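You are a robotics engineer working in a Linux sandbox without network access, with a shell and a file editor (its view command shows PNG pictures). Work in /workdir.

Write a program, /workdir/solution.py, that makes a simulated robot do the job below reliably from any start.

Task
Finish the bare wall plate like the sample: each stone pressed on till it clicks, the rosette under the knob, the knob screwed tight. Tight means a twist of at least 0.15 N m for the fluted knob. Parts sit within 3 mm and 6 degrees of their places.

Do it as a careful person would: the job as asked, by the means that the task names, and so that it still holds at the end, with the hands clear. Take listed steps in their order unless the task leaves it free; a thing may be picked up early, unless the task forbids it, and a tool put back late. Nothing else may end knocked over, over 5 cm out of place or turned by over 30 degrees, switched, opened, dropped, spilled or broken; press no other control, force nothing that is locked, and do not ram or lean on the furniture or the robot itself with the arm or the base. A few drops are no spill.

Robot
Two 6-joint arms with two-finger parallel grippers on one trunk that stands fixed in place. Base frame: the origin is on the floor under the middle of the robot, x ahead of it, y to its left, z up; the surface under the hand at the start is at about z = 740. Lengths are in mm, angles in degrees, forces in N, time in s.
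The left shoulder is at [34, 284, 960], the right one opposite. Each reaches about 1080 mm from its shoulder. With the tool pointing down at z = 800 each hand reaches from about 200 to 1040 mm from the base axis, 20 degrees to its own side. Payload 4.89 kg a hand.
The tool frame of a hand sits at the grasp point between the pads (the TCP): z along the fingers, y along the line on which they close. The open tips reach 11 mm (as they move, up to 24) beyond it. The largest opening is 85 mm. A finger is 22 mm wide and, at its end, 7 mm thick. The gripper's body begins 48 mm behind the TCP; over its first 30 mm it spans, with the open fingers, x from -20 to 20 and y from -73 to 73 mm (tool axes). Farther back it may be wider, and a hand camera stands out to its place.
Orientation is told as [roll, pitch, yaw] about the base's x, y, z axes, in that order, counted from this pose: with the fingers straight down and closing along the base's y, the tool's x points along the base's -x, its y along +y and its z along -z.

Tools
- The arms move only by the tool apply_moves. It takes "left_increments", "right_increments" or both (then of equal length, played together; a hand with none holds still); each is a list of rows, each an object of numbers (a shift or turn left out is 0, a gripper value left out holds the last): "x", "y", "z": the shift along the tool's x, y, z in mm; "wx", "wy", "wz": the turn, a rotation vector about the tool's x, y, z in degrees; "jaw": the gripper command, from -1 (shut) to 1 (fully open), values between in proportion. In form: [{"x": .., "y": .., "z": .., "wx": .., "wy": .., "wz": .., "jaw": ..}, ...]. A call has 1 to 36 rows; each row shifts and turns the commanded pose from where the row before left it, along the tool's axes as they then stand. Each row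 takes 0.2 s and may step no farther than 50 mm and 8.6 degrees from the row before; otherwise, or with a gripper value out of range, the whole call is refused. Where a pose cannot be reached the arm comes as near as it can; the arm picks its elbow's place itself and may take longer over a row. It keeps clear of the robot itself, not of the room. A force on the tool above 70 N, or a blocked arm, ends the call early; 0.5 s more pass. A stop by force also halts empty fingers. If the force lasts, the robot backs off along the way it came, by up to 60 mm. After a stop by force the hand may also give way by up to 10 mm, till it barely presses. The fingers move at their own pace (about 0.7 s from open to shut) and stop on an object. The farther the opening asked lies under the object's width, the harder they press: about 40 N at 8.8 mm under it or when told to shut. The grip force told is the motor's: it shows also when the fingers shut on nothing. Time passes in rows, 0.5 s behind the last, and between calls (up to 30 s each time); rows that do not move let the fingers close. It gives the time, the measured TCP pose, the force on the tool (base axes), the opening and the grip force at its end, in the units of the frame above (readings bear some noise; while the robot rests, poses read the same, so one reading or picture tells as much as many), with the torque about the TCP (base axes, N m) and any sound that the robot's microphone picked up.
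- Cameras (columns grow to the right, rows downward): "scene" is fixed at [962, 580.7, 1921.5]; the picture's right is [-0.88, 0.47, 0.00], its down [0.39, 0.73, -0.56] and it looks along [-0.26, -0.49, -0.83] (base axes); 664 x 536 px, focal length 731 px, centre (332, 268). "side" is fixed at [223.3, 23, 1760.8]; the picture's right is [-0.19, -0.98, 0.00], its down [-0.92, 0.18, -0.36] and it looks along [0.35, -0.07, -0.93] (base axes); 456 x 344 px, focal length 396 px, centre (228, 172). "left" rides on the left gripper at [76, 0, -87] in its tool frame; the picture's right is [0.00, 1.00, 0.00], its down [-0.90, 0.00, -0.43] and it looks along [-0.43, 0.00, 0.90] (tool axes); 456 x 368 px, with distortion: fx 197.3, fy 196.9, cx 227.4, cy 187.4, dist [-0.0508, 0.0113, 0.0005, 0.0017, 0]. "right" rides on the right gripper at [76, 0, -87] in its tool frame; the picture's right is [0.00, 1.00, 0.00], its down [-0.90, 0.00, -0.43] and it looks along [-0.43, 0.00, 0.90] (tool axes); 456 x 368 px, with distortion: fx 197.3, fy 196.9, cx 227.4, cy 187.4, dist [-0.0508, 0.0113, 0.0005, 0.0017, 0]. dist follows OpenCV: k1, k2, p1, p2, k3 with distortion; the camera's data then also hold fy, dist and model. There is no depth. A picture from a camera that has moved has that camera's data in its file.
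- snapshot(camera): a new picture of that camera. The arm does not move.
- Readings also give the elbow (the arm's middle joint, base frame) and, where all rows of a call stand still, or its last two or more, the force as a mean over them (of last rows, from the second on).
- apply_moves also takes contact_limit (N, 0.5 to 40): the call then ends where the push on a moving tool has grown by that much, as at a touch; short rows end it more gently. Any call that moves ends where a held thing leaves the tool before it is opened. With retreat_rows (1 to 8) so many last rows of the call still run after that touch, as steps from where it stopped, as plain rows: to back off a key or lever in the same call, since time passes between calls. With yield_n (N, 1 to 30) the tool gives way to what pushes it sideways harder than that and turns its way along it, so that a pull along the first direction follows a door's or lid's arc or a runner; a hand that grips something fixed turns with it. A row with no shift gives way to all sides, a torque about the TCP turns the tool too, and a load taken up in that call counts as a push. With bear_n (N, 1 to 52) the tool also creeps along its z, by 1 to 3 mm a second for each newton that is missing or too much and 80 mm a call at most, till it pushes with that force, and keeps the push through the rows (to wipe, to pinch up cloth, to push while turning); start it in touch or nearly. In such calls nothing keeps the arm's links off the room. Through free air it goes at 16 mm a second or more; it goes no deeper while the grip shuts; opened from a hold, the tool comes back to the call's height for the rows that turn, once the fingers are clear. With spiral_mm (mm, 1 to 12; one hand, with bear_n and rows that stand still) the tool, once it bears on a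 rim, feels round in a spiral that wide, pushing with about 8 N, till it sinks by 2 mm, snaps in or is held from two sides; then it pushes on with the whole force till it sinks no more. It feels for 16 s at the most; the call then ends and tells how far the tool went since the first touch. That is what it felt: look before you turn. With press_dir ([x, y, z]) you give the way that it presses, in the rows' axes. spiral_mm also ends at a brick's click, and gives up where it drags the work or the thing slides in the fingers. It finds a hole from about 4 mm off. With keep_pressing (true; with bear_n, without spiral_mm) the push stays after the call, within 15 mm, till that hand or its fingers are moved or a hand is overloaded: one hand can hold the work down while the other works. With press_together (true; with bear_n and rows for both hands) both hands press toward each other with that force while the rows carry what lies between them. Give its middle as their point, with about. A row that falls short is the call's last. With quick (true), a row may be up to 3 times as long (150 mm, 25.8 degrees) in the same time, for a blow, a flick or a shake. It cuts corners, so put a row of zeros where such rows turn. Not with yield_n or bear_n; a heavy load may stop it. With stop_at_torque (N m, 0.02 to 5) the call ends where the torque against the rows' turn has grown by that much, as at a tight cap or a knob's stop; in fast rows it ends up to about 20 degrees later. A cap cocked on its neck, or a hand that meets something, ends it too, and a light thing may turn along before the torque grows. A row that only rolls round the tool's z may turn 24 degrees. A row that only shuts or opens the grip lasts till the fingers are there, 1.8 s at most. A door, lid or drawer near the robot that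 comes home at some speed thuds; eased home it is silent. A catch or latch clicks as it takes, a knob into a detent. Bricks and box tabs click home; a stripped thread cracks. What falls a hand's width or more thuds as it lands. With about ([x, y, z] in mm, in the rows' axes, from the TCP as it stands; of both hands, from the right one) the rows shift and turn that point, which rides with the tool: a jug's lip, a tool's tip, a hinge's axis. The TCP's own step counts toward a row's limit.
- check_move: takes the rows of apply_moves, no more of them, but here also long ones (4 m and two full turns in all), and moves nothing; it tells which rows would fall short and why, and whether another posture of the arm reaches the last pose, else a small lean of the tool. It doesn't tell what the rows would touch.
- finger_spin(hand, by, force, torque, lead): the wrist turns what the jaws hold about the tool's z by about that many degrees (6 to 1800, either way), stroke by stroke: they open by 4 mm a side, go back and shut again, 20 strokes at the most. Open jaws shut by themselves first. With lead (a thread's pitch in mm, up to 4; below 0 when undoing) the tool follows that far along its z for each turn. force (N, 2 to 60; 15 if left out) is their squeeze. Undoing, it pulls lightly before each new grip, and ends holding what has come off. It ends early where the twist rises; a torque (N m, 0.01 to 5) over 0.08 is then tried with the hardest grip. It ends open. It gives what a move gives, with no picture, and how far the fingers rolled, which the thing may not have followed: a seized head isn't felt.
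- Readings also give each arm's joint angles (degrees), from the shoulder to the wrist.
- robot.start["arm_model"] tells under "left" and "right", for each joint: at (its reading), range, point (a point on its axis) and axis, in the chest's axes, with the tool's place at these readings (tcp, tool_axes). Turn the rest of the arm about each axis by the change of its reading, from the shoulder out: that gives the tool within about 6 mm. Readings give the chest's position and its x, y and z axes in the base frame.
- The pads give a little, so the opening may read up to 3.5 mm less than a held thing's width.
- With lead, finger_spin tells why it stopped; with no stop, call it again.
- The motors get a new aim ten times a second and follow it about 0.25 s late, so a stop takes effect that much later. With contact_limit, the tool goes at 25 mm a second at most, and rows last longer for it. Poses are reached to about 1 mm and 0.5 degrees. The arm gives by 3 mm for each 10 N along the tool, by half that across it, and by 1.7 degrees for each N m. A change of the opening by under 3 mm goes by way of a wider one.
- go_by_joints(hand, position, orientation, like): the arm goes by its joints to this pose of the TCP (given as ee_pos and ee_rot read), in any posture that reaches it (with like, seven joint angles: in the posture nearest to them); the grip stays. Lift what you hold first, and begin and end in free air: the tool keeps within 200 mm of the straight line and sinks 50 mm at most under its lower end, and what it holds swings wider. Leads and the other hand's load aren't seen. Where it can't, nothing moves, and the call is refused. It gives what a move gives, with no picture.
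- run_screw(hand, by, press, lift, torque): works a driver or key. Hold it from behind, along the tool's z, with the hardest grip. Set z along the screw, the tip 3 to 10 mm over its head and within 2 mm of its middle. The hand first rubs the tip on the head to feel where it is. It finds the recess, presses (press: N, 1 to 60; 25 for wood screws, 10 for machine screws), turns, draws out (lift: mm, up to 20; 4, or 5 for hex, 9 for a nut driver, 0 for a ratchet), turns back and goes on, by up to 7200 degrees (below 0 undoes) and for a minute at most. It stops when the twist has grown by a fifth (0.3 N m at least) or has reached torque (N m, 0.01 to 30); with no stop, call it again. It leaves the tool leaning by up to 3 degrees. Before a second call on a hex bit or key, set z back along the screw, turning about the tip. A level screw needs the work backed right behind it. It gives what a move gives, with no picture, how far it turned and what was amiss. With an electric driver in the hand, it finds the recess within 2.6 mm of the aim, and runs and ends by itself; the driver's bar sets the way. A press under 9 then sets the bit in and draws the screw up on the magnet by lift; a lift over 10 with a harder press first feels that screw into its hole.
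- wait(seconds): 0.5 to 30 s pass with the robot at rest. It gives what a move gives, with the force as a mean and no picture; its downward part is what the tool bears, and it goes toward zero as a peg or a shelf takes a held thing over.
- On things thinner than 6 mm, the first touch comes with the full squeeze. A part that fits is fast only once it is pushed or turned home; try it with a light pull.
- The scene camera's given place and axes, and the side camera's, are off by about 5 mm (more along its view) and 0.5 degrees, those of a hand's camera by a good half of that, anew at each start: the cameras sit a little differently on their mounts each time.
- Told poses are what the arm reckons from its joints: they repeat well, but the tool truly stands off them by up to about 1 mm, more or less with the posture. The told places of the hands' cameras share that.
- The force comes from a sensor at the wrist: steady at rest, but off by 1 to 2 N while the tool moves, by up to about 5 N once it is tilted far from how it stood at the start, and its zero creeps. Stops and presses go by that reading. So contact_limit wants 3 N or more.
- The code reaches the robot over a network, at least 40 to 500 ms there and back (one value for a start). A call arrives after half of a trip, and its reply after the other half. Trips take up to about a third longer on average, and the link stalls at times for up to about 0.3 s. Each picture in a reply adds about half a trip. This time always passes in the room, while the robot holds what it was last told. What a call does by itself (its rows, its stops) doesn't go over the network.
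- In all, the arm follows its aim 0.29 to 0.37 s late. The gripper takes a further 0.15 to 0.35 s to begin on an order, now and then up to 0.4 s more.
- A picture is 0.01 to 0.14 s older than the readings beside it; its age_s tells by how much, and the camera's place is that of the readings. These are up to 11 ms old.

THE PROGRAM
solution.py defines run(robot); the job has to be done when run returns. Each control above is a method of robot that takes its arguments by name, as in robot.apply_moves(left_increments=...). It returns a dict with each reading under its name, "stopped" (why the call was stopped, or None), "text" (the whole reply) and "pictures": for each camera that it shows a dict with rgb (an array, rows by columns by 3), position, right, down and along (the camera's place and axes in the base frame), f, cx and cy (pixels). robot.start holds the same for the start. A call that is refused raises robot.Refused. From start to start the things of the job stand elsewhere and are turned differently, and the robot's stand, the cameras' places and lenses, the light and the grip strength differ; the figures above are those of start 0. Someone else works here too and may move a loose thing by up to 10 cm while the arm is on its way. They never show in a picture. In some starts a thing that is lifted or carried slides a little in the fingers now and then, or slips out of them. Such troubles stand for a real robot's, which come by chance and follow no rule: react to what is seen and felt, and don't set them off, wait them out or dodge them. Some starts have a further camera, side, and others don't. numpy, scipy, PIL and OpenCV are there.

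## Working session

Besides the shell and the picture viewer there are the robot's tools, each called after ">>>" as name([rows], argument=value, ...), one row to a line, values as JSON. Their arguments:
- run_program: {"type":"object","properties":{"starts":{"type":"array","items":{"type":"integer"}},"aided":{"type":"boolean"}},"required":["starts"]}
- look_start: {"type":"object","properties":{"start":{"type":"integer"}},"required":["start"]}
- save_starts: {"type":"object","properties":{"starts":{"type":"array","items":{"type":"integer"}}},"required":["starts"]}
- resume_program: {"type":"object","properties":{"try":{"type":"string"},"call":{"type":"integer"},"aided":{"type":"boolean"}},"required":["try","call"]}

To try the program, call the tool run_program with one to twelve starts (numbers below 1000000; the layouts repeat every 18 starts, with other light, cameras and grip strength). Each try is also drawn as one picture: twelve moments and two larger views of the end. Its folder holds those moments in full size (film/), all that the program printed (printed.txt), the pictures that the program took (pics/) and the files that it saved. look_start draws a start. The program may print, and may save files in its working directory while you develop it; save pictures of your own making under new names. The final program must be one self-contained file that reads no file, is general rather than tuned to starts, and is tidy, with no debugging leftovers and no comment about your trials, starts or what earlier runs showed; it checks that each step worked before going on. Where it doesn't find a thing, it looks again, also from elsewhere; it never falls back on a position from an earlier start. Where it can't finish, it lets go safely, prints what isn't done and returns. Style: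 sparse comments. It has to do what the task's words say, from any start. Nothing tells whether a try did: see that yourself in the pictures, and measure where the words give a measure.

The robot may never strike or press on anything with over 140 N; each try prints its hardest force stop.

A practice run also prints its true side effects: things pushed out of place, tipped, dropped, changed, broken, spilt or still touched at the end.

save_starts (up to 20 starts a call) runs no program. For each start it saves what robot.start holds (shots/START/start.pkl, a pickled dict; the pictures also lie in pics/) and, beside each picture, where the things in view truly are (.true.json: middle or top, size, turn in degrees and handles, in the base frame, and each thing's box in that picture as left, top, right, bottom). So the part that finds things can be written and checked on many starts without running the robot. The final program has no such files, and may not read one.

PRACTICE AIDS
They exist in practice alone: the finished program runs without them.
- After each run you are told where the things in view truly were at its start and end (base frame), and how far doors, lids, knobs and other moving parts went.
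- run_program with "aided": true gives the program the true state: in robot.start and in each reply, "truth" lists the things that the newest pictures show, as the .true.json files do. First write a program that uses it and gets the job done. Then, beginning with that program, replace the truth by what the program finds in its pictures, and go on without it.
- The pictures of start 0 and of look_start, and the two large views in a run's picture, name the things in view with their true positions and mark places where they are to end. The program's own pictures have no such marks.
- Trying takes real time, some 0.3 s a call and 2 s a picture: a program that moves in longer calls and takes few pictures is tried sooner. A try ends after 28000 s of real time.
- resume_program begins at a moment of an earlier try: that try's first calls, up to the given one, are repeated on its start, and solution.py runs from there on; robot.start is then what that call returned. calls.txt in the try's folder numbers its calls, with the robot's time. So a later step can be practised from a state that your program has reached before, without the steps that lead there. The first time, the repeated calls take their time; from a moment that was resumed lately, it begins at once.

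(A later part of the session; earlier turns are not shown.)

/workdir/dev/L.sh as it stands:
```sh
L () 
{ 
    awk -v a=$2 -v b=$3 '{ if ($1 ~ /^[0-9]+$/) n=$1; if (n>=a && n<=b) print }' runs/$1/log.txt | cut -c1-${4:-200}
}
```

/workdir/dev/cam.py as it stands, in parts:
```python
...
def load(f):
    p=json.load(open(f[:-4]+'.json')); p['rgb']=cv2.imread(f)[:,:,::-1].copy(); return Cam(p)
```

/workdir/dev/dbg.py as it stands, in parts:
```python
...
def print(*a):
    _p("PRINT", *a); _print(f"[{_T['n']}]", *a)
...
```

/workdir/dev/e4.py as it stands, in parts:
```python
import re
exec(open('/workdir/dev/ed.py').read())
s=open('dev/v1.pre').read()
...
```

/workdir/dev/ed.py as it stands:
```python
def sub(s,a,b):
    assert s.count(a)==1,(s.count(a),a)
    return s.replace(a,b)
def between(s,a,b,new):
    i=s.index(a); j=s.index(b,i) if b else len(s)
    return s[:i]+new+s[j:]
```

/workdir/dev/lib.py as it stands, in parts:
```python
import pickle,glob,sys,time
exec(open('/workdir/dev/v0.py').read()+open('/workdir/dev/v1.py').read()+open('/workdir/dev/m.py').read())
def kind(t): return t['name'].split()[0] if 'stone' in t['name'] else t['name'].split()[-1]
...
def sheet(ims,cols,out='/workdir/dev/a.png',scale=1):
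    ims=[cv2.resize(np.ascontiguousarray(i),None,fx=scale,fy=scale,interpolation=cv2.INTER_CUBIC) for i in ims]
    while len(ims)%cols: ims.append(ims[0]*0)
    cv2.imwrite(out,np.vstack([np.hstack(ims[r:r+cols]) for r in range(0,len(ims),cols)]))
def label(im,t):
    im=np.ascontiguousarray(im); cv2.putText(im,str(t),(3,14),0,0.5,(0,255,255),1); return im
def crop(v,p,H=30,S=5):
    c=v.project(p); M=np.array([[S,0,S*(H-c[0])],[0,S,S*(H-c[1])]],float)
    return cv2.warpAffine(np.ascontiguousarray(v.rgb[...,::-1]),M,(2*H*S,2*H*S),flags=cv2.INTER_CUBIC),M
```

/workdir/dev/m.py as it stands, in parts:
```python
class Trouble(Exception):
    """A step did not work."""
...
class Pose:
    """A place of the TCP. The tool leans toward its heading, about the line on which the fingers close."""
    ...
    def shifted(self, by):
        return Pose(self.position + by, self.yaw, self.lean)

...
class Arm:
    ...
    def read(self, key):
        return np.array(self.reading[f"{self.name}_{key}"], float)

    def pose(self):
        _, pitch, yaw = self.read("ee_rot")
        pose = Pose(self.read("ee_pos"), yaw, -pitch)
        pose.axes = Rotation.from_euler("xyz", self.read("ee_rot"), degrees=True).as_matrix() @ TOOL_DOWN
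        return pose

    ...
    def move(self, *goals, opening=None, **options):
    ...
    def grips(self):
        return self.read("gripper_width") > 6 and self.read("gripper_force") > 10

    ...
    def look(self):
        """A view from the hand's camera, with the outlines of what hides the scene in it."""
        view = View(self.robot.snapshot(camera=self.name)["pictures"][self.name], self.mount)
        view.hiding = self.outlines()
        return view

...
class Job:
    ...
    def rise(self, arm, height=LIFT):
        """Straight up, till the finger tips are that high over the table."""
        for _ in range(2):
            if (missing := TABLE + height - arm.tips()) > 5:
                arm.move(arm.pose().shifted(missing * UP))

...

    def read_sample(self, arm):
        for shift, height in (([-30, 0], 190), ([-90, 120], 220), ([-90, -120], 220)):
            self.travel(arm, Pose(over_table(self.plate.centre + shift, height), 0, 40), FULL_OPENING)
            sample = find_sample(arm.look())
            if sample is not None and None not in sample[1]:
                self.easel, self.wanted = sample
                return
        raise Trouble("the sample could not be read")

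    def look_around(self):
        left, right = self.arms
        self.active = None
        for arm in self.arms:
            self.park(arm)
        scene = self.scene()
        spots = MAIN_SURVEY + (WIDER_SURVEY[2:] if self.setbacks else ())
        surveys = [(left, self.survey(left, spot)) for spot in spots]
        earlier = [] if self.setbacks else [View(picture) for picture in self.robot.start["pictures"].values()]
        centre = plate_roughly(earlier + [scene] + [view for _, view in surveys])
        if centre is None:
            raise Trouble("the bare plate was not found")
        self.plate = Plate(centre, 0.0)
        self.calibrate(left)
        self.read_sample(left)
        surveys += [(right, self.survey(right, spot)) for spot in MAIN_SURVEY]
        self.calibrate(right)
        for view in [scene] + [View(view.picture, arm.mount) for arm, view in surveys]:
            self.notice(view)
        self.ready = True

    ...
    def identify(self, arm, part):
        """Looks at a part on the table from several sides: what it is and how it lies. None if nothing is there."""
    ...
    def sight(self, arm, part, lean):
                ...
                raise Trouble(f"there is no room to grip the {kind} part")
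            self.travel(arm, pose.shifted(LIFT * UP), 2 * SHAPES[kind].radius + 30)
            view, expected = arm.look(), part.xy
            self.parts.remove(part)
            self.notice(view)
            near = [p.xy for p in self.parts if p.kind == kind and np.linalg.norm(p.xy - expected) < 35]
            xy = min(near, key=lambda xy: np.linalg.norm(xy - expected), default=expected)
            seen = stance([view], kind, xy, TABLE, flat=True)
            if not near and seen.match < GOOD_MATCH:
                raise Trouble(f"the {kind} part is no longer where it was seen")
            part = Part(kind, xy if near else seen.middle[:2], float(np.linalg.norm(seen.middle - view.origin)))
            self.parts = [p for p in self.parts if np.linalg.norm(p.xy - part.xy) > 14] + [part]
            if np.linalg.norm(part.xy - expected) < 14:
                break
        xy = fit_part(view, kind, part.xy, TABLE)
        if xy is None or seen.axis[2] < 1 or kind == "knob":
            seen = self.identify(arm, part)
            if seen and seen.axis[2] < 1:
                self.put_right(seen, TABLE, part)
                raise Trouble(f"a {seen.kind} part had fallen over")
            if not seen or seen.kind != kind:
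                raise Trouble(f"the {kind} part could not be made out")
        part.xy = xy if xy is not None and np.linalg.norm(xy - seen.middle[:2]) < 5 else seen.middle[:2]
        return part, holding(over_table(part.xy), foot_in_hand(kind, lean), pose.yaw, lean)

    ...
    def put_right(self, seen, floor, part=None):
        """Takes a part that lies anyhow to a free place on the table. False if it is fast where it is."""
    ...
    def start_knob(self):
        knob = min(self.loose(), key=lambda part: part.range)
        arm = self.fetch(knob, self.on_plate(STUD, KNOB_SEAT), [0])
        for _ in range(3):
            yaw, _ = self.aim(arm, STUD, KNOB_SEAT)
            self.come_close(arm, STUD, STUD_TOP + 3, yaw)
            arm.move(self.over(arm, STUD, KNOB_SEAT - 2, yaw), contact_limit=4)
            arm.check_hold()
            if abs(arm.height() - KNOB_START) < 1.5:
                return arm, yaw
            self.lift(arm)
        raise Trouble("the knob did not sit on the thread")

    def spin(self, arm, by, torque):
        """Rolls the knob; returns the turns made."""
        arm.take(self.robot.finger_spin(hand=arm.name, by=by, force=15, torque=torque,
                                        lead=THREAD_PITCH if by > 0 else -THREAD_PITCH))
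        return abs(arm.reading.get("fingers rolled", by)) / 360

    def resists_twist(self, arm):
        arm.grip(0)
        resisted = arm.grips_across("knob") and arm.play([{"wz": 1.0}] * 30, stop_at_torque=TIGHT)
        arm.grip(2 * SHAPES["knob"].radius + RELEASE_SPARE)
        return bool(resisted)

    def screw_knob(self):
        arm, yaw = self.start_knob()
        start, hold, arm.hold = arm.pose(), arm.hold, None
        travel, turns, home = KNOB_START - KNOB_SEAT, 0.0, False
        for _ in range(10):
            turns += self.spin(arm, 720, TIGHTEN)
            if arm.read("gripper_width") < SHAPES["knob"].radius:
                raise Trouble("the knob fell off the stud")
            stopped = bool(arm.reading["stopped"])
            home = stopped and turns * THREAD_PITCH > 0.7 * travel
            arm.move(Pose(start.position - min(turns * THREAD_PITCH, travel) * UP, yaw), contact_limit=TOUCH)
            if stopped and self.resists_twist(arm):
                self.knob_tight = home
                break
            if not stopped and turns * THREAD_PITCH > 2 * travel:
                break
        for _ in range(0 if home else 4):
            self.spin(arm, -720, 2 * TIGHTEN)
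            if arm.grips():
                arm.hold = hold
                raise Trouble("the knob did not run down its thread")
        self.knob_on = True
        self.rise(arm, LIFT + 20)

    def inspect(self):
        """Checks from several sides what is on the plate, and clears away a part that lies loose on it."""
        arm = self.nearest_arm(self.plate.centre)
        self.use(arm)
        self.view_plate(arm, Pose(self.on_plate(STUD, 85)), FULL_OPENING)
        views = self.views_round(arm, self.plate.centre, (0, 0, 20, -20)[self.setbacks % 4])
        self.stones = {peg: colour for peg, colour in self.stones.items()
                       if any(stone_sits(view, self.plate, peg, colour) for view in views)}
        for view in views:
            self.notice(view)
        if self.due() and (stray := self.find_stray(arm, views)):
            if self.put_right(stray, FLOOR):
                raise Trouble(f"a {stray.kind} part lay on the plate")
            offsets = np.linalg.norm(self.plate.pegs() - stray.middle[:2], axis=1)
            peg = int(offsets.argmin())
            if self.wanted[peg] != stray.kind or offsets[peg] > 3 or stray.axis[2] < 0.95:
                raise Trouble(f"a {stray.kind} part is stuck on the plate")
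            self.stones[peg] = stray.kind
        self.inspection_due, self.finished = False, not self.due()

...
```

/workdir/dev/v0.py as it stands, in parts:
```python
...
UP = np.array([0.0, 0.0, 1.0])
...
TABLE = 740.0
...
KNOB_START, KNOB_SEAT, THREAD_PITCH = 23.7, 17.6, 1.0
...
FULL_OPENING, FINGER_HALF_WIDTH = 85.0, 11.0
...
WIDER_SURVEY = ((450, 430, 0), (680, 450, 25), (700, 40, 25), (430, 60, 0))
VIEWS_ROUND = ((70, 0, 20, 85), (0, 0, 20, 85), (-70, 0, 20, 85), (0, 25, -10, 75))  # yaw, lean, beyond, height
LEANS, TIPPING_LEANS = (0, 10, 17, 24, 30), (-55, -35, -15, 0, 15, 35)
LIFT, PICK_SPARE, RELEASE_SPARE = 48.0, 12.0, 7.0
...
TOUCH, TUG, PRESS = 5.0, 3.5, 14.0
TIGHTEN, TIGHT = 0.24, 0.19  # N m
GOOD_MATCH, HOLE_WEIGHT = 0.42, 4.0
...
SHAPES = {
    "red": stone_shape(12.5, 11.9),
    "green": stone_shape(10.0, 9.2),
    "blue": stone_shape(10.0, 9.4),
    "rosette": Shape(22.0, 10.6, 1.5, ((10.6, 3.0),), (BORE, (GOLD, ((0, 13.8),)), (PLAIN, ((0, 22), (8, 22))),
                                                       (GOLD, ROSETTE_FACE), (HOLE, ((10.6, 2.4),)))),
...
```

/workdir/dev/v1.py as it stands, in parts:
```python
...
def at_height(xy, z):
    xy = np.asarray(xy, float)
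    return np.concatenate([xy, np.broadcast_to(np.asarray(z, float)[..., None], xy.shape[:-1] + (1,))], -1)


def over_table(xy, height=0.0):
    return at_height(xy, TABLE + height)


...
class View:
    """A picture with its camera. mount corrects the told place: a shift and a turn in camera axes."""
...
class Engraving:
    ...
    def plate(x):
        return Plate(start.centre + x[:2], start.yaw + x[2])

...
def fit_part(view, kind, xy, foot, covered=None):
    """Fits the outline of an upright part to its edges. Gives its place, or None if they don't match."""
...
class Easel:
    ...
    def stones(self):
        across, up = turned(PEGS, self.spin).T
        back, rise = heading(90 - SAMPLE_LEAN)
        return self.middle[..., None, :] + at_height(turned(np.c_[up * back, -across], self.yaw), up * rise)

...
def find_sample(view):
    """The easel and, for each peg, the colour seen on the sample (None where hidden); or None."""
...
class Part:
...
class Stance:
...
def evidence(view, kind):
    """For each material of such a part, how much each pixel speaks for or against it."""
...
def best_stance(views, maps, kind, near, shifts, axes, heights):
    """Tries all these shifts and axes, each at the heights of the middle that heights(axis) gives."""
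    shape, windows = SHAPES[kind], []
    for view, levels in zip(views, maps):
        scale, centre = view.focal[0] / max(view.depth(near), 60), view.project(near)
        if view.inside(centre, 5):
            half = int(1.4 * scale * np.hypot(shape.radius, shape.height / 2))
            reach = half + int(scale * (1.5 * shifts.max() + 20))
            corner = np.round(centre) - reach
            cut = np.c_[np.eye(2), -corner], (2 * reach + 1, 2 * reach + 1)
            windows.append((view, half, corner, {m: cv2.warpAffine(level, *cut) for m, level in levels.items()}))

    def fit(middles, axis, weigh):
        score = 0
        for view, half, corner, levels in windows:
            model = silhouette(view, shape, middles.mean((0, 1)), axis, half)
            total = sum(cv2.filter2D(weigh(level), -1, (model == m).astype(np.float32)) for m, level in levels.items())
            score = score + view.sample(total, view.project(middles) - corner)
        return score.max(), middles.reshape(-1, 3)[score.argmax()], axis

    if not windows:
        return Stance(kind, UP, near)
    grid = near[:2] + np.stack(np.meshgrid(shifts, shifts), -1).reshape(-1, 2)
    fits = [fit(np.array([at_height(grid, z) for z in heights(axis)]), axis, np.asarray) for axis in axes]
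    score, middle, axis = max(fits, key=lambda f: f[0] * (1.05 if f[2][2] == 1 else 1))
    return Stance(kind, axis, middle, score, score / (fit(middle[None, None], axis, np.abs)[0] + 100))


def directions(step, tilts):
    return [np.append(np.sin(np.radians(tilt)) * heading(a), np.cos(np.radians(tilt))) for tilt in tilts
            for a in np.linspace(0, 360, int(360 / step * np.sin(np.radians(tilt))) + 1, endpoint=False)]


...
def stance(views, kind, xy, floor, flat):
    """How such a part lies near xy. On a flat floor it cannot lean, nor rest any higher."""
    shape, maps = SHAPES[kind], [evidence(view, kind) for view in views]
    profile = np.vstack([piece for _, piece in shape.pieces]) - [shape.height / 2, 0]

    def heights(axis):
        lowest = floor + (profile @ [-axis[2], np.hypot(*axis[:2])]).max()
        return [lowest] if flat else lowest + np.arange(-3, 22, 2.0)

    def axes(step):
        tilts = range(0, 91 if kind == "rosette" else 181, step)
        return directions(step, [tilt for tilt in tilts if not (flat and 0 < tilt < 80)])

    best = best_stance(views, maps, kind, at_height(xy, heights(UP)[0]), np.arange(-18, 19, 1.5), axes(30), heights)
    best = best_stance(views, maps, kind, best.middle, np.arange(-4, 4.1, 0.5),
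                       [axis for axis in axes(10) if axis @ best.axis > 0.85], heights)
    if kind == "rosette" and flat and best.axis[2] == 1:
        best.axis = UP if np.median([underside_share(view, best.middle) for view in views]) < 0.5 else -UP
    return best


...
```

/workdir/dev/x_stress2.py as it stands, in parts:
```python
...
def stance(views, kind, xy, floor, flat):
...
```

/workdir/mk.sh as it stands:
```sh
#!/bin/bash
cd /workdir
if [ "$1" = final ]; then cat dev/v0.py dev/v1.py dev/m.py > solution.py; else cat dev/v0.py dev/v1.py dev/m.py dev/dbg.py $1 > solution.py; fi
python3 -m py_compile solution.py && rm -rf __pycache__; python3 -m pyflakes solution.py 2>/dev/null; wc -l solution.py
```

```bash
cd /workdir; . dev/L.sh; L 016_start22 715 750 330; echo; L 016_start27 1000 1100 260 | grep -n -A25 "TEST undo" | head -60
```

```text
715 1270.4 r identify/views_round/travel [619.8, -199.7, 815.3] [0.0, -25.2, 0.0] F [0.3, -1.2, 0.2] Tz 0.1 w 84.8 0.1  
716 snap right sight/identify/views_round pic 236 
   STANCE stance 4 knob [629.08, -199.78, 754.5] tilt 0 match 0.68 ([629.0, -200.0, 755.0], 0)
717 1273.1 r pick/close_on/travel [628.9, -199.6, 810.1] [-0.1, -0.1, -1.4] F [0.4, -0.6, -0.2] Tz 0.01 w 36.4 0.0  
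718 1275.5 r fetch/pick/close_on [628.7, -199.4, 771.3] [0.1, 0.3, -1.4] F [0.6, -0.9, 0.2] Tz 0.01 w 36.4 0.1  
719 1277.1 r pick/close_on/grip [628.7, -199.4, 771.4] [0.1, 0.3, -1.4] F [0.6, -0.7, 0.4] Tz 0.01 w 23.7 32.7  
720 1278.4 r pick/lift/rise [628.5, -199.4, 818.5] [0.1, 0.3, -1.4] F [0.4, -1.1, -1.0] Tz 0.0 w 23.7 32.6  
721 1281.3 r aim/view_plate/travel [803.1, -30.8, 819.2] [-0.1, -0.2, -1.0] F [0.0, -0.8, -0.8] Tz 0.0 w 23.7 33.3  
722 snap right _aim2/aim/view_plate pic 237 
   PLATE 5 moved [0.03, -0.2, 0.03] err [-0.19, -0.38, 0.22]
   FIT aim knob moved [0.06, -0.44] err [-0.59, -0.3] dz 0.3 ([804.0, -31.0, 802.0], 10.0, 1)
723 1282.8 r start_knob/come_close/travel [764.1, -31.9, 819.8] [-0.1, -0.2, -1.0] F [0.2, -0.9, -0.7] Tz 0.01 w 23.7 32.7  
724 1284.4 r screw_knob/start_knob/come_close [763.2, -29.9, 800.8] [-0.1, 0.3, -1.0] F [0.5, -0.6, -0.5] Tz 0.02 w 23.7 32.9  
725 1285.7 r screw_knob/start_knob [763.2, -29.9, 795.5] [0.0, 0.4, -1.0] F [0.1, -1.3, -0.5] Tz 0.02 w 23.7 32.7 STOP 1 (right hand): the force on the tool changed by as much as was asked; the commanded pose now l 
726 1337.9 r screw_knob/_spin2/spin [763.5, -30.2, 794.0] [0.7, 0.2, -1.0] F [0.6, -0.6, 0.2] Tz 0.01 w 35.6 0.2  {'fingers rolled': 720.0, 'strokes': 6}
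PRINT TEST undo
727 1338.9 r screw_knob [763.5, -30.1, 793.9] [0.0, 0.0, -1.0] F [0.8, -0.8, 0.0] Tz 0.01 w 35.6 0.1  
728 1405.3 r screw_knob/_spin2/spin [763.5, -30.0, 795.9] [0.4, 0.8, -1.2] F [-0.2, -0.8, -0.6] Tz 0.01 w 35.6 0.1  {'fingers rolled': -720.0, 'strokes': 6}
729 1438.5 r screw_knob/_spin2/spin [763.3, -30.5, 795.9] [0.5, 0.5, 40.0] F [0.7, -1.1, -0.3] Tz 0.01 w 35.6 0.1 it turns too hard, or the strokes slip, at about 0.35 N m {'fingers rolled': -196.0, 'strokes': 4}
730 1473.3 r screw_knob/_spin2/spin [763.6, -30.1, 796.3] [0.5, 0.2, 72.7] F [0.4, -0.6, 0.0] Tz 0.01 w 35.6 0.0 it turns too hard, or the strokes slip, at about 0.33 N m {'fingers rolled': -172.0, 'strokes': 4}
731 1539.8 r screw_knob/_spin2/spin [763.7, -30.0, 797.7] [0.1, -0.3, 173.1] F [0.4, -1.0, -0.1] Tz 0.02 w 35.6 0.0  {'fingers rolled': -640.0, 'strokes': 7}
732 1540.8 r screw_knob/rise [763.9, -30.0, 831.8] [0.1, -0.2, 173.1] F [0.7, -0.7, -1.0] Tz 0.01 w 36.0 0.1  
733 1546.7 r inspect/view_plate/travel [803.6, -30.2, 823.8] [0.1, -0.1, 0.1] F [0.2, -0.5, -0.6] Tz 0.02 w 85.3 0.1  
734 snap right inspect/view_plate pic 238 
   PLATE 5 moved [-0.6, 0.26, 0.13] err [0.21, -0.12, 0.35]
735 1550.0 r inspect/views_round/travel [770.2, -11.3, 825.2] [0.0, 0.1, 70.1] F [0.6, -1.4, -0.4] Tz 0.02 w 85.3 0.0  
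736 snap right inspect/views_round pic 239 
737 1554.3 r inspect/views_round/travel [782.8, -29.9, 825.1] [0.0, 0.1, 0.1] F [0.9, -0.9, -0.1] Tz 0.01 w 85.3 0.0  
738 snap right inspect/views_round pic 240 
739 1557.5 r inspect/views_round/travel [769.9, -48.4, 824.8] [0.0, 0.1, -70.0] F [1.3, -0.9, 0.0] Tz 0.01 w 85.3 0.1  
740 snap right inspect/views_round pic 241 
741 1560.8 r inspect/views_round/travel [753.4, -29.9, 814.8] [-0.1, -25.1, 0.0] F [0.4, -1.1, -0.3] Tz 0.08 w 85.3 0.0  
742 snap right inspect/views_round pic 242 
743 1562.3 r withdraw [752.6, -29.8, 845.0] [0.0, -25.1, -0.1] F [0.3, -1.6, -0.5] Tz 0.11 w 85.3 0.2  
744 1565.9 r withdraw/park/travel [431.0, -519.6, 960.4] [0.2, -0.2, 0.1] F [1.0, -0.9, -0.6] Tz 0.0 w 85.3 0.1  
PRINT Not done: tightening the knob.

44:PRINT TEST undo
45-1036 1615.7 l screw_knob [701.6, 2.7, 793.0] [0.1, 0.4, -2.9] F [1.4, 0.8, -0.8] Tz -0.02 w 35.6 0.0  
46-1037 1681.4 l screw_knob/_spin2/spin [702.5, 3.3, 794.8] [0.6, 0.4, -2.7] F [0.2, 0.7, 0.0] Tz -0.02 w 35.6 0.0  {'fingers rolled': -720.0, 'strokes': 6}
47-1038 1690.3 l screw_knob/_spin2/spin [702.6, 2.9, 800.1] [0.0, -0.5, 127.2] F [0.4, 0.1, -1.3] Tz -0.01 w 23.8 31.0 it has come off its thread and is still held {'fingers rolled': -130.0, 'strokes': 2}
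48-PRINT Setback: the knob did not run down its thread.
49-1039 1691.2 l recover/rise [702.4, 3.1, 812.1] [0.0, -0.5, 127.2] F [0.6, 0.2, -2.1] Tz -0.03 w 23.8 30.6  
50-1040 1695.8 l recover/set_down/travel [510.1, -40.5, 819.6] [-0.2, 0.3, -0.3] F [0.7, -0.5, -1.8] Tz -0.03 w 23.8 30.8  
51-1041 1698.7 l recover/set_down/lower [510.5, -40.5, 770.8] [0.0, 0.1, -0.6] F [0.0, -0.2, 1.6] Tz 0.02 w 23.8 30.9 STOP 2 (left hand): the force on the tool changed by as much as was asked; the commanded pose now li 
52-1042 1700.2 l lower/let_go/grip [510.5, -40.5, 770.8] [0.0, 0.1, -0.6] F [0.2, 0.0, 0.1] Tz 0.01 w 42.2 0.0  
53-1043 1701.4 l lower/let_go/rise [510.5, -40.4, 810.6] [0.0, 0.1, -0.6] F [0.9, 0.1, -0.6] Tz -0.03 w 42.2 0.1  
54-1044 1702.9 l recover/travel [510.3, -40.5, 840.0] [0.0, 0.0, -0.6] F [1.0, 0.4, -1.0] Tz -0.02 w 85.1 0.0  
55-1045 snap left recover pic 338 
56-1046 1705.0 l inspect/view_plate/travel [741.6, 3.1, 825.2] [0.0, 0.3, -0.2] F [1.0, -0.1, -0.6] Tz 0.0 w 85.1 0.0  
57-1047 snap left inspect/view_plate pic 339 
58-   PLATE 5 moved [0.05, 0.27, 0.01] err [-0.69, -0.78, -0.06]
59-1048 1708.5 l inspect/views_round/travel [702.1, 23.3, 824.9] [0.0, -0.2, 90.3] F [1.2, -0.1, -0.5] Tz 0.0 w 85.1 0.1  
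60-1049 snap left inspect/views_round pic 340 
61-1050 1711.5 l inspect/views_round/travel [721.5, 9.9, 825.5] [-0.1, -0.2, 19.9] F [0.2, 0.7, -0.9] Tz -0.04 w 85.1 0.0  
62-1051 snap left inspect/views_round pic 341 
63-1052 1714.3 l inspect/views_round/travel [715.5, -12.3, 824.8] [-0.1, -0.2, -49.8] F [1.0, 0.1, -0.2] Tz -0.01 w 85.1 0.0  
64-1053 snap left inspect/views_round pic 342 
65-1054 1717.3 l inspect/views_round/travel [692.4, 0.6, 815.0] [0.0, -25.1, 19.8] F [1.5, -0.1, -1.3] Tz 0.0 w 85.1 0.0  
66-1055 snap left inspect/views_round pic 343 
67-1056 1719.9 l pick/sight/travel [510.9, -41.0, 819.1] [0.2, 0.1, -0.3] F [0.4, -0.2, -0.6] Tz 0.0 w 54.5 0.1  
68-1057 snap left fetch/pick/sight pic 344 
69-   STANCE stance 1 knob [509.29, -40.37, 754.5] tilt 0 match 0.58 ([511.0, -40.0, 755.0], 0)
```

```bash
cd /workdir; grep -h "STANCE.* knob " runs/016_*/log.txt | awk '$3==4' | grep -v ", 0)$" | cut -c1-150 | head -70
```

```text
   STANCE stance 4 knob [628.47, -197.99, 754.5] tilt 0 match 0.7 ([630.0, -198.0, 752.0], 90)
   STANCE stance 4 knob [630.15, -200.68, 754.28] tilt 170 match 0.74 ([628.0, -201.0, 754.0], 180)
   STANCE stance 4 knob [627.61, -203.33, 751.4] tilt 90 match 0.68 ([627.0, -204.0, 752.0], 90)
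   STANCE stance 4 knob [649.68, -189.36, 751.4] tilt 90 match 0.72 ([650.0, -189.0, 752.0], 90)
   STANCE stance 4 knob [650.61, -178.71, 754.28] tilt 170 match 0.74 ([650.0, -180.0, 754.0], 180)
   STANCE stance 4 knob [646.24, -183.8, 754.5] tilt 0 match 0.72 ([649.0, -184.0, 752.0], 90)
   STANCE stance 4 knob [635.03, -150.37, 751.4] tilt 90 match 0.71 ([635.0, -150.0, 752.0], 90)
   STANCE stance 4 knob [526.11, -120.9, 754.5] tilt 0 match 0.7 ([529.0, -120.0, 752.0], 90)
   STANCE stance 4 knob [529.46, -118.56, 754.28] tilt 170 match 0.75 ([528.0, -119.0, 754.0], 180)
   STANCE stance 4 knob [529.46, -118.56, 754.28] tilt 170 match 0.74 ([528.0, -119.0, 754.0], 180)
   STANCE stance 4 knob [524.75, -120.28, 754.5] tilt 0 match 0.7 ([527.0, -120.0, 752.0], 90)
   STANCE stance 4 knob [511.28, 38.98, 754.5] tilt 0 match 0.7 ([513.0, 39.0, 752.0], 90)
   STANCE stance 4 knob [551.85, -120.41, 754.5] tilt 0 match 0.7 ([554.0, -121.0, 752.0], 90)
   STANCE stance 4 knob [511.88, 39.37, 754.5] tilt 0 match 0.7 ([514.0, 39.0, 752.0], 90)
   STANCE stance 4 knob [550.11, -120.75, 754.5] tilt 0 match 0.7 ([552.0, -121.0, 752.0], 90)
   STANCE stance 4 knob [512.26, 39.26, 751.4] tilt 90 match 0.68 ([513.0, 39.0, 752.0], 90)
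   STANCE stance 4 knob [588.67, -237.51, 754.5] tilt 0 match 0.73 ([591.0, -237.0, 752.0], 90)
   STANCE stance 4 knob [587.5, -238.92, 754.5] tilt 0 match 0.72 ([587.0, -239.0, 752.0], 180)
   STANCE stance 4 knob [766.16, -30.61, 759.4] tilt 90 match 0.82 ([767.0, -30.0, 759.0], 82)
   STANCE stance 4 knob [767.16, -30.61, 757.97] tilt 80 match 0.85 ([767.0, -30.0, 759.0], 82)
   STANCE stance 4 knob [586.8, -97.21, 754.5] tilt 0 match 0.73 ([589.0, -95.0, 752.0], 90)
   STANCE stance 4 knob [587.59, -105.38, 753.63] tilt 160 match 0.78 ([588.0, -104.0, 754.0], 157)
   STANCE stance 4 knob [589.85, -101.22, 751.4] tilt 90 match 0.75 ([590.0, -100.0, 752.0], 90)
```

```bash
cd /workdir; cat dev/mkcases.py dev/evalcases.py
```

```text
exec(open('/workdir/dev/lib.py').read())
cases=[]
for f in sorted(glob.glob('/workdir/runs/01[2-9]*/snaps.pkl')+glob.glob('/workdir/runs/02*/snaps.pkl')):
    run=f.split('/')[-2]; S=list(snaps(run)); i=0; seen=set()
    while i<len(S):
        d=S[i]; who=d['who']; n=0
        if who[-1]=='views_round' and who[-2] in ('identify','find_stray','sight'): n=4
        elif who[-1]=='sight': n=1
        if not n: i+=1; continue
        g=S[i:i+n]; i+=n
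        a=g[min(1,n-1)]['arm']; p=a.pose(); xy=p.position[:2]-(20*heading(p.yaw) if n==4 else 0)
        T=[t for t in g[0]['truth'] if 'sample' not in t['name'] and kind(t) in SHAPES]
        if not T: continue
        t=min(T,key=lambda t:np.linalg.norm(t['centre'][:2]-xy)-10*(t['tilt']>5))
        if np.linalg.norm(t['centre'][:2]-xy)>(30 if n==4 else 16): continue
        key=(n,kind(t),tuple(t['centre']),t['tilt'])
        if key in seen: continue
        seen.add(key)
        pl=Plate(**d['plate']); flat=np.linalg.norm(t['centre'][:2]-pl.centre)>130
        if n==1 and t['tilt']<5 and kind(t) in COLOURS and len(seen)%6: continue
        hid=[]
        for e in g:
            h=list(e['view'].hiding)
            if not flat: h+=[SHAPES[c].hull(at_height(pl.pegs()[k],pl.table+7),0.5) for k,c in d['stones'].items()]
            if not flat and kind(t)=='knob': h.append(swept(((10.6,18.5),),at_height(pl.centre,pl.table+7)))
            hid.append(h)
        cases.append(dict(run=run,i=d['i'],pics=[e['pic'] for e in g],mount=a.mount,hid=hid,t=t,flat=flat,floor=pl.table+(0 if flat else 7)))
pickle.dump(cases,open('/workdir/dev/cases.pkl','wb')); print(len(cases))
exec(open('/workdir/dev/lib.py').read())
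import multiprocessing as mp
cv2.setNumThreads(1)
cases=pickle.load(open('/workdir/dev/cases.pkl','rb'))
def one(c):
    vs=[]
    for p,h in zip(c['pics'],c['hid']):
        v=View(p,c['mount']); v.hiding=h; vs.append(v)
    t=c['t']; k=kind(t); xy=np.array(t['centre'][:2],float)+[2,-3]
    kinds=[k] if len(vs)==1 else (sorted(SHAPES) if c['flat'] else (COLOURS if k in COLOURS else [k]))
    R=sorted([stance(vs,q,xy,c['floor'],c['flat']) for q in kinds],key=lambda s:-s.score); r=R[0]
    tilt=np.degrees(np.arccos(r.axis[2])); bad=r.kind!=k or abs(tilt-t['tilt'])>22
    margin=R[1].score/r.score if len(R)>1 else 0
    return bad,margin,r.match,f"{'BAD' if bad else 'ok '} {c['run']}:{c['i']} n{len(vs)} {'flat' if c['flat'] else 'plate'} {k} {t['tilt']} -> {r.kind} {tilt:.0f} m {r.match:.2f} err {np.round(r.middle-t['centre'],1)} next {R[1].kind if len(R)>1 else ''} {margin:.2f}"
t0=time.time()
with mp.Pool(2) as P: res=P.map(one,cases,4)
for b,m,mt,s in res:
    if b or m>0.93 or mt<0.5 or '-v' in sys.argv: print(s)
print(sum(r[0] for r in res),'bad of',len(res),time.time()-t0)
```

```bash
cd /workdir; sed -i 's/pl\.table/TABLE/g' dev/mkcases.py; python3 dev/mkcases.py; cat > dev/t40.py <<'E'
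exec(open('/workdir/dev/lib.py').read())
cases=[c for c in pickle.load(open('/workdir/dev/cases.pkl','rb')) if kind(c['t'])=='knob' and len(c['pics'])==4 and c['flat']]
print(len(cases))
ims=[]
for c in cases:
    vs=[]
    for p,h in zip(c['pics'],c['hid']):
        v=View(p,c['mount']); v.hiding=h; vs.append(v)
    t=c['t']; r=stance(vs,'knob',np.array(t['centre'][:2],float)+[1,-1],TABLE,True); tilt=np.degrees(np.arccos(r.axis[2]))
    bad=abs(tilt-t['tilt'])>25
    print('BAD' if bad else '   ',c['run'],c['i'],t['centre'],t['tilt'],t['yaw'],'->',round(tilt),round(r.score),round(r.match,2))
    if bad and len(ims)<24:
        ims+=[label(crop(v,np.array(t['centre'],float),30,4)[0],f"{c['run'][-2:]}:{c['i']} {t['tilt']}") for v in vs]
sheet(ims,4)
E
python3 dev/t40.py
```

```text
444
63
    013_start1 110 [632.0, -59.0, 755.0] 0 -22.0 -> 0 1761 0.71
    013_start10 162 [756.0, -319.0, 755.0] 0 -52.0 -> 0 1803 0.72
    013_start10 183 [709.0, 135.0, 752.0] 90 105.0 -> 90 2045 0.76
    013_start10 194 [694.0, 133.0, 755.0] 0 16.0 -> 0 1775 0.71
    013_start12 141 [829.0, -146.0, 755.0] 0 108.0 -> 0 1938 0.73
    013_start12 153 [690.0, -90.0, 755.0] 0 109.0 -> 0 1542 0.65
    013_start14 138 [587.0, -102.0, 755.0] 0 140.0 -> 0 1645 0.68
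    013_start14 159 [657.0, -165.0, 752.0] 90 89.0 -> 80 1569 0.6
    013_start14 170 [662.0, -166.0, 755.0] 0 45.0 -> 0 1672 0.66
    013_start17 120 [743.0, -336.0, 755.0] 0 3.0 -> 0 1844 0.66
    013_start6 197 [836.0, -178.0, 755.0] 0 86.0 -> 0 2138 0.76
    013_start6 218 [660.0, -180.0, 755.0] 0 89.0 -> 0 2052 0.74
    015_start15 171 [691.0, -108.0, 755.0] 0 -75.0 -> 0 1513 0.61
    015_start15 232 [451.0, 100.0, 752.0] 90 -17.0 -> 90 1872 0.66
    015_start15 243 [452.0, 100.0, 755.0] 0 167.0 -> 0 1523 0.61
    015_start21 102 [516.0, -127.0, 755.0] 0 98.0 -> 0 1808 0.65
    015_start23 141 [850.0, -63.0, 755.0] 0 173.0 -> 0 1818 0.69
    015_start23 152 [850.0, -65.0, 755.0] 0 171.0 -> 0 1797 0.68
    015_start23 173 [610.0, -179.0, 752.0] 90 1.0 -> 90 2058 0.72
    015_start23 184 [607.0, -179.0, 755.0] 0 -62.0 -> 0 1836 0.68
    015_start23 195 [607.0, -182.0, 755.0] 0 -61.0 -> 0 1829 0.68
    015_start25 104 [830.0, -259.0, 755.0] 0 -126.0 -> 0 1659 0.66
    015_start25 125 [528.0, 98.0, 752.0] 90 -151.0 -> 80 1687 0.66
    015_start25 136 [532.0, 104.0, 755.0] 0 121.0 -> 0 1709 0.67
    015_start26 166 [941.0, -351.0, 755.0] 0 133.0 -> 0 1726 0.69
    015_start26 187 [690.0, 140.0, 755.0] 0 123.0 -> 0 2042 0.75
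    015_start29 194 [803.0, -64.0, 755.0] 0 64.0 -> 0 1683 0.7
    015_start29 215 [521.0, 259.0, 753.0] 129 38.0 -> 130 2195 0.72
BAD 015_start29 226 [501.0, 254.0, 752.0] 180 -164.0 -> 0 1640 0.67
    015_start31 154 [786.0, 95.0, 755.0] 0 134.0 -> 0 1862 0.73
    015_start31 175 [591.0, 240.0, 755.0] 0 130.0 -> 0 1819 0.72
    016_start20 159 [748.0, -403.0, 755.0] 0 -31.0 -> 0 2084 0.76
    016_start22 97 [837.0, -251.0, 755.0] 0 5.0 -> 0 1697 0.69
BAD 016_start22 200 [630.0, -198.0, 752.0] 90 -91.0 -> 0 1881 0.7
    016_start22 211 [628.0, -201.0, 754.0] 180 -174.0 -> 170 2209 0.74
BAD 016_start22 222 [627.0, -204.0, 752.0] 90 88.0 -> 0 1877 0.7
    016_start22 233 [629.0, -200.0, 755.0] 0 10.0 -> 0 1667 0.68
    016_start24 188 [836.0, -178.0, 755.0] 0 86.0 -> 0 1836 0.71
    016_start24 199 [650.0, -189.0, 752.0] 90 89.0 -> 90 2111 0.72
    016_start24 210 [650.0, -180.0, 754.0] 180 45.0 -> 170 2277 0.74
    016_start24 221 [649.0, -184.0, 752.0] 90 -92.0 -> 90 2110 0.72
    016_start24 235 [635.0, -150.0, 752.0] 90 91.0 -> 90 2105 0.71
    016_start24 246 [631.0, -160.0, 755.0] 0 155.0 -> 0 1688 0.67
    016_start27 211 [536.0, -120.0, 755.0] 0 -156.0 -> 0 1714 0.69
    016_start27 222 [529.0, -120.0, 752.0] 90 -86.0 -> 90 1981 0.7
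    016_start27 236 [528.0, -119.0, 754.0] 180 -23.0 -> 170 2088 0.74
BAD 016_start27 252 [527.0, -120.0, 752.0] 90 -87.0 -> 0 1753 0.69
    016_start27 266 [513.0, 39.0, 752.0] 90 -90.0 -> 90 1887 0.69
    016_start27 280 [554.0, -121.0, 752.0] 90 -89.0 -> 90 1904 0.68
    016_start27 294 [514.0, 39.0, 752.0] 90 -89.0 -> 90 1874 0.68
BAD 016_start27 308 [552.0, -121.0, 752.0] 90 -88.0 -> 0 1791 0.7
    016_start27 333 [510.0, 40.0, 755.0] 0 -155.0 -> 0 1723 0.7
    016_start27 345 [511.0, -40.0, 755.0] 0 -152.0 -> 0 1709 0.69
    016_start28 159 [756.0, -319.0, 755.0] 0 -52.0 -> 0 1762 0.67
    016_start28 170 [591.0, -237.0, 752.0] 90 -87.0 -> 90 2211 0.71
    016_start28 181 [587.0, -239.0, 752.0] 180 -113.0 -> 170 2061 0.65
    016_start28 204 [691.0, 140.0, 755.0] 0 40.0 -> 0 1893 0.7
    016_start32 97 [587.0, -102.0, 755.0] 0 140.0 -> 0 1768 0.71
BAD 016_start32 206 [589.0, -95.0, 752.0] 90 105.0 -> 0 1827 0.73
    016_start32 217 [588.0, -104.0, 754.0] 157 64.0 -> 160 2305 0.78
    016_start32 228 [590.0, -100.0, 752.0] 90 105.0 -> 90 1842 0.75
    016_start32 239 [592.0, -98.0, 755.0] 0 43.0 -> 0 1649 0.71
    016_start32 251 [611.0, -98.0, 755.0] 0 48.0 -> 0 1652 0.7
```

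View /workdir/dev/a.png

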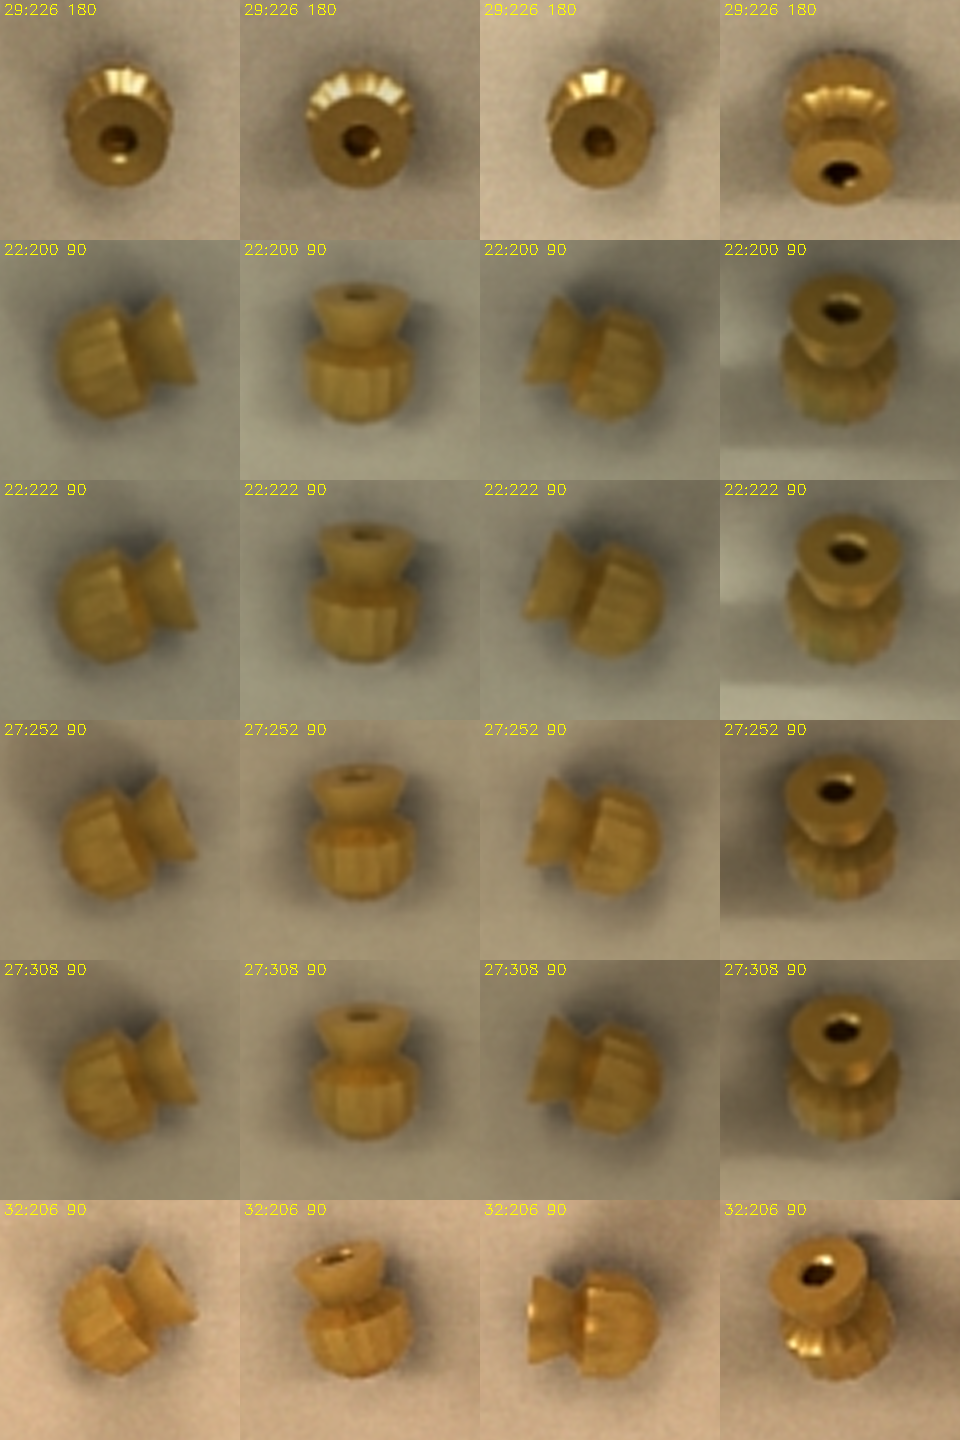

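```bash
cd /workdir; cat > dev/t41.py <<'E'
exec(open('/workdir/dev/lib.py').read().replace("open('/workdir/dev/v1.py').read()","open('/workdir/dev/v1.py').read().replace('1.05 if','1.0 if')"))
import multiprocessing as mp
cv2.setNumThreads(1)
cases=[c for c in pickle.load(open('/workdir/dev/cases.pkl','rb')) if c['flat'] and kind(c['t'])!='rosette']
def one(c):
    vs=[]
    for p,h in zip(c['pics'],c['hid']):
        v=View(p,c['mount']); v.hiding=h; vs.append(v)
    t=c['t']; k=kind(t); xy=np.array(t['centre'][:2],float)+[1,-1]; shape=SHAPES[k]; maps=[evidence(v,k) for v in vs]
    profile = np.vstack([piece for _, piece in shape.pieces]) - [shape.height / 2, 0]
    heights=lambda axis:[TABLE + (profile @ [-axis[2], np.hypot(*axis[:2])]).max()]
    out=[]
    for tilts in ([0],[90],[120,150],[180]):
        b=best_stance(vs,maps,k,at_height(xy,heights(UP)[0]),np.arange(-18,19,1.5),directions(30,tilts),heights)
        f=best_stance(vs,maps,k,b.middle,np.arange(-4,4.1,.5),[a for a in directions(10,[0]+list(range(80,181,10))) if a@b.axis>0.85],heights)
        out.append((b.score,f.score,np.degrees(np.arccos(f.axis[2]))))
    return c['run'],c['i'],len(vs),k,t['tilt'],np.array(out)
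with mp.Pool(2) as P: res=P.map(one,cases,4)
pickle.dump(res,open('/workdir/dev/r41.pkl','wb'))
E
time python3 dev/t41.py; cat > dev/t42.py <<'E'
import pickle,numpy as np
res=pickle.load(open('/workdir/dev/r41.pkl','rb'))
for n in (1,4):
  for k in ('knob','red','green','blue'):
    up=[round(r[5][1:,1].max()/r[5][0,1],2) for r in res if r[2]==n and r[3]==k and r[4]<20]
    dn=[(round(r[5][1:,1].max()/r[5][0,1],2),r[4]) for r in res if r[2]==n and r[3]==k and r[4]>=20]
    print(n,k,'upright',len(up),[float(x) for x in sorted(up)[-6:]],'| fallen',len(dn),[(float(a),b) for a,b in sorted(dn)[:9]])
for r in res:
    if r[4]>=20 and abs(r[5][r[5][:,1].argmax(),2]-r[4])>25: print(r[:5],r[5].round().tolist())
E
python3 dev/t42.py
```

```text
1 knob upright 38 [0.9, 0.9, 0.9, 0.9, 0.9, 0.91] | fallen 26 [(0.99, 90), (1.01, 90), (1.02, 90), (1.02, 90), (1.03, 90), (1.03, 90), (1.03, 90), (1.03, 90), (1.04, 90)]
1 red upright 20 [0.89, 0.89, 0.9, 0.9, 0.9, 0.92] | fallen 11 [(-2.2, 90), (-2.16, 90), (-1.63, 90), (-1.6, 90), (-1.48, 90), (-1.22, 180), (-1.21, 180), (1.64, 90), (1.74, 90)]
1 green upright 11 [0.8, 0.8, 0.81, 0.81, 0.83, 0.83] | fallen 14 [(-19.39, 90), (-10.77, 90), (-1.59, 180), (-1.43, 180), (-1.41, 180), (1.43, 90), (1.52, 90), (1.56, 90), (1.69, 90)]
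1 blue upright 32 [0.91, 0.91, 0.91, 0.91, 0.91, 0.93] | fallen 12 [(-4.1, 90), (-3.96, 90), (-3.8, 90), (-3.47, 90), (-3.17, 90), (-3.01, 90), (-2.94, 90), (-1.19, 180), (-1.05, 180)]
4 knob upright 37 [0.85, 0.85, 0.85, 0.86, 0.88, 0.89] | fallen 26 [(1.05, 90), (1.05, 90), (1.05, 90), (1.05, 90), (1.05, 90), (1.05, 90), (1.05, 180), (1.06, 90), (1.07, 90)]
4 red upright 4 [0.59, 0.6, 0.61, 0.61] | fallen 11 [(-2.16, 90), (-2.1, 90), (-1.98, 90), (-1.89, 90), (-1.75, 90), (-1.04, 180), (-1.0, 180), (3.12, 90), (3.85, 90)]
4 green upright 5 [0.67, 0.69, 0.71, 0.73, 0.74] | fallen 14 [(-18.44, 90), (-1.23, 180), (-1.13, 180), (-1.02, 180), (1.53, 90), (1.79, 90), (1.84, 90), (2.09, 90), (3.14, 90)]
4 blue upright 5 [0.75, 0.76, 0.76, 0.76, 0.77] | fallen 11 [(-5.24, 90), (-5.09, 90), (-5.02, 90), (-4.94, 90), (-4.83, 90), (-4.41, 90), (-4.05, 90), (-0.89, 180), (-0.79, 180)]
('013_start10', 182, 1, 'knob', 90) [[474.0, 480.0, 0.0], [499.0, 506.0, 120.0], [510.0, 506.0, 120.0], [456.0, 509.0, 170.0]]
('013_start14', 158, 1, 'knob', 90) [[414.0, 423.0, 0.0], [412.0, 446.0, 80.0], [426.0, 460.0, 120.0], [362.0, 409.0, 170.0]]
('015_start15', 231, 1, 'knob', 90) [[370.0, 376.0, 0.0], [417.0, 433.0, 90.0], [364.0, 444.0, 140.0], [238.0, 382.0, 150.0]]
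('015_start21', 74, 1, 'red', 180) [[-571.0, -533.0, 0.0], [247.0, 555.0, 120.0], [613.0, 645.0, 150.0], [573.0, 630.0, 160.0]]
('015_start25', 124, 1, 'knob', 90) [[300.0, 299.0, 0.0], [293.0, 332.0, 80.0], [390.0, 396.0, 150.0], [218.0, 321.0, 160.0]]
('016_start24', 234, 1, 'knob', 90) [[493.0, 493.0, 0.0], [479.0, 486.0, 90.0], [442.0, 447.0, 120.0], [304.0, 328.0, 150.0]]
('016_start27', 131, 1, 'blue', 180) [[-339.0, -319.0, 0.0], [67.0, 261.0, 120.0], [310.0, 334.0, 150.0], [257.0, 323.0, 160.0]]
real	3m25.786s
user	6m42.500s
sys	0m1.455s
```

```bash
cd /workdir; cp dev/m.py dev/m.bak; cp dev/v1.py dev/v1.bak; cat > /tmp/e.py <<'E'
exec(open('/workdir/dev/ed.py').read())
s=open('/workdir/dev/v1.py').read()
s=sub(s,"key=lambda f: f[0] * (1.05 if f[2][2] == 1 else 1))","key=lambda f: f[0])")
s=between(s,"    best = best_stance(views, maps, kind, at_height(xy, heights(UP)[0])","    if kind == \"rosette\" and flat and",
'''    def refined(among):
        near = at_height(xy, heights(UP)[0])
        rough = best_stance(views, maps, kind, near, np.arange(-18, 19, 1.5), among, heights)
        return best_stance(views, maps, kind, rough.middle, np.arange(-4, 4.1, 0.5),
                           [axis for axis in axes(10) if axis @ rough.axis > 0.85], heights)

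    upright, *tipped = axes(30)
    best = max(refined([upright]), refined(tipped), key=lambda seen: seen.score)
''')
open('/workdir/dev/v1.py','w').write(s)

s=open('/workdir/dev/m.py').read()
s=between(s,"    def read_sample(self, arm):","    def look_around(self):",
'''    def read_sample(self, arm):
        """Reads the sample between the open fingers; a stone hidden in one view is read from the next."""
        x, y = self.plate.centre
        for back, aside, height in SAMPLE_VIEWS:
            self.travel(arm, Pose(over_table([x - back, y + aside], height), 0, 40), FULL_OPENING)
            if (sample := find_sample(arm.look())) is None:
                continue
            easel, colours = sample
            if self.easel is not None:
                offsets = (easel.stones() - easel.middle)[:, None] - (self.easel.stones() - self.easel.middle)
                same = np.linalg.norm(offsets, axis=2).argmin(1)
                colours = [colour or self.wanted[k] for colour, k in zip(colours, same)]
            self.easel, self.wanted, y = easel, colours, easel.middle[1]
            if all(colours):
                return
        raise Trouble("the sample could not be read")

''')
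s=between(s,"            if not near and seen.match < GOOD_MATCH:","        part.xy = xy if xy is not None and",
'''            found = near or seen.match > GOOD_MATCH
            xy = seen.middle[:2] if found and not near else xy
            part = Part(kind, xy, float(np.linalg.norm(seen.middle - view.origin)))
            self.parts = [p for p in self.parts if np.linalg.norm(p.xy - part.xy) > 14] + [part]
            if np.linalg.norm(part.xy - expected) < 14:
                break
        xy = fit_part(view, kind, part.xy, TABLE) if found else None
        if xy is None or seen.axis[2] < 1 or kind == "knob":
            seen = self.identify(arm, part)
            if seen and seen.axis[2] < 1:
                self.put_right(seen, TABLE, part)
                raise Trouble(f"a {seen.kind} part had fallen over")
            if not seen or seen.kind != kind:
                raise Trouble(f"the {kind} part is no longer where it was seen")
''')
s=between(s,"    def screw_knob(self):","    def inspect(self):",
'''    def run_down(self, arm, start):
        """Screws the knob on. True if it resists only once it is down, and then with the full twist."""
        travel, sunk = KNOB_START - KNOB_SEAT, 0.0
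        for _ in range(10):
            sunk += THREAD_PITCH * self.spin(arm, 720, TIGHTEN)
            if arm.read("gripper_width") < SHAPES["knob"].radius:
                raise Trouble("the knob fell off the stud")
            stopped = arm.reading["stopped"]
            arm.move(start.shifted(-min(sunk, travel) * UP), contact_limit=TOUCH)
            if stopped and self.resists_twist(arm):
                return sunk > 0.7 * travel
            if not stopped and sunk > 2 * travel:
                break
        return False

    def screw_knob(self):
        arm, start = self.start_knob()
        hold, arm.hold = arm.hold, None
        for attempt in range(3):
            for _ in range(4 if attempt else 0):
                self.spin(arm, -720, 2 * TIGHTEN)
                if arm.grips():
                    arm.hold = hold
                    raise Trouble("the knob did not run down its thread")
                stopped = arm.reading["stopped"]
                arm.move(Pose(arm.pose().position, start.yaw), contact_limit=TOUCH)
                if stopped:
                    break
            if self.run_down(arm, start):
                self.knob_tight = True
                break
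        self.knob_on = True
        self.rise(arm, LIFT + 20)

''')
s=sub(s,"                return arm, yaw\n","                return arm, Pose(arm.pose().position, yaw)\n")
open('/workdir/dev/m.py','w').write(s)
s=open('/workdir/dev/v0.py').read()
s=sub(s,"VIEWS_ROUND =","SAMPLE_VIEWS = ((30, 0, 190), (30, 0, 230), (90, 120, 220), (90, -120, 220))  # back, aside, height\nVIEWS_ROUND =")
open('/workdir/dev/v0.py','w').write(s)
E
python3 /tmp/e.py; ./mk.sh; time python3 dev/evalcases.py
```

```text
1639 solution.py
Still running in the background as job /tmp/bash_jobs.1000/99549ffde45b (pid 5275).
```

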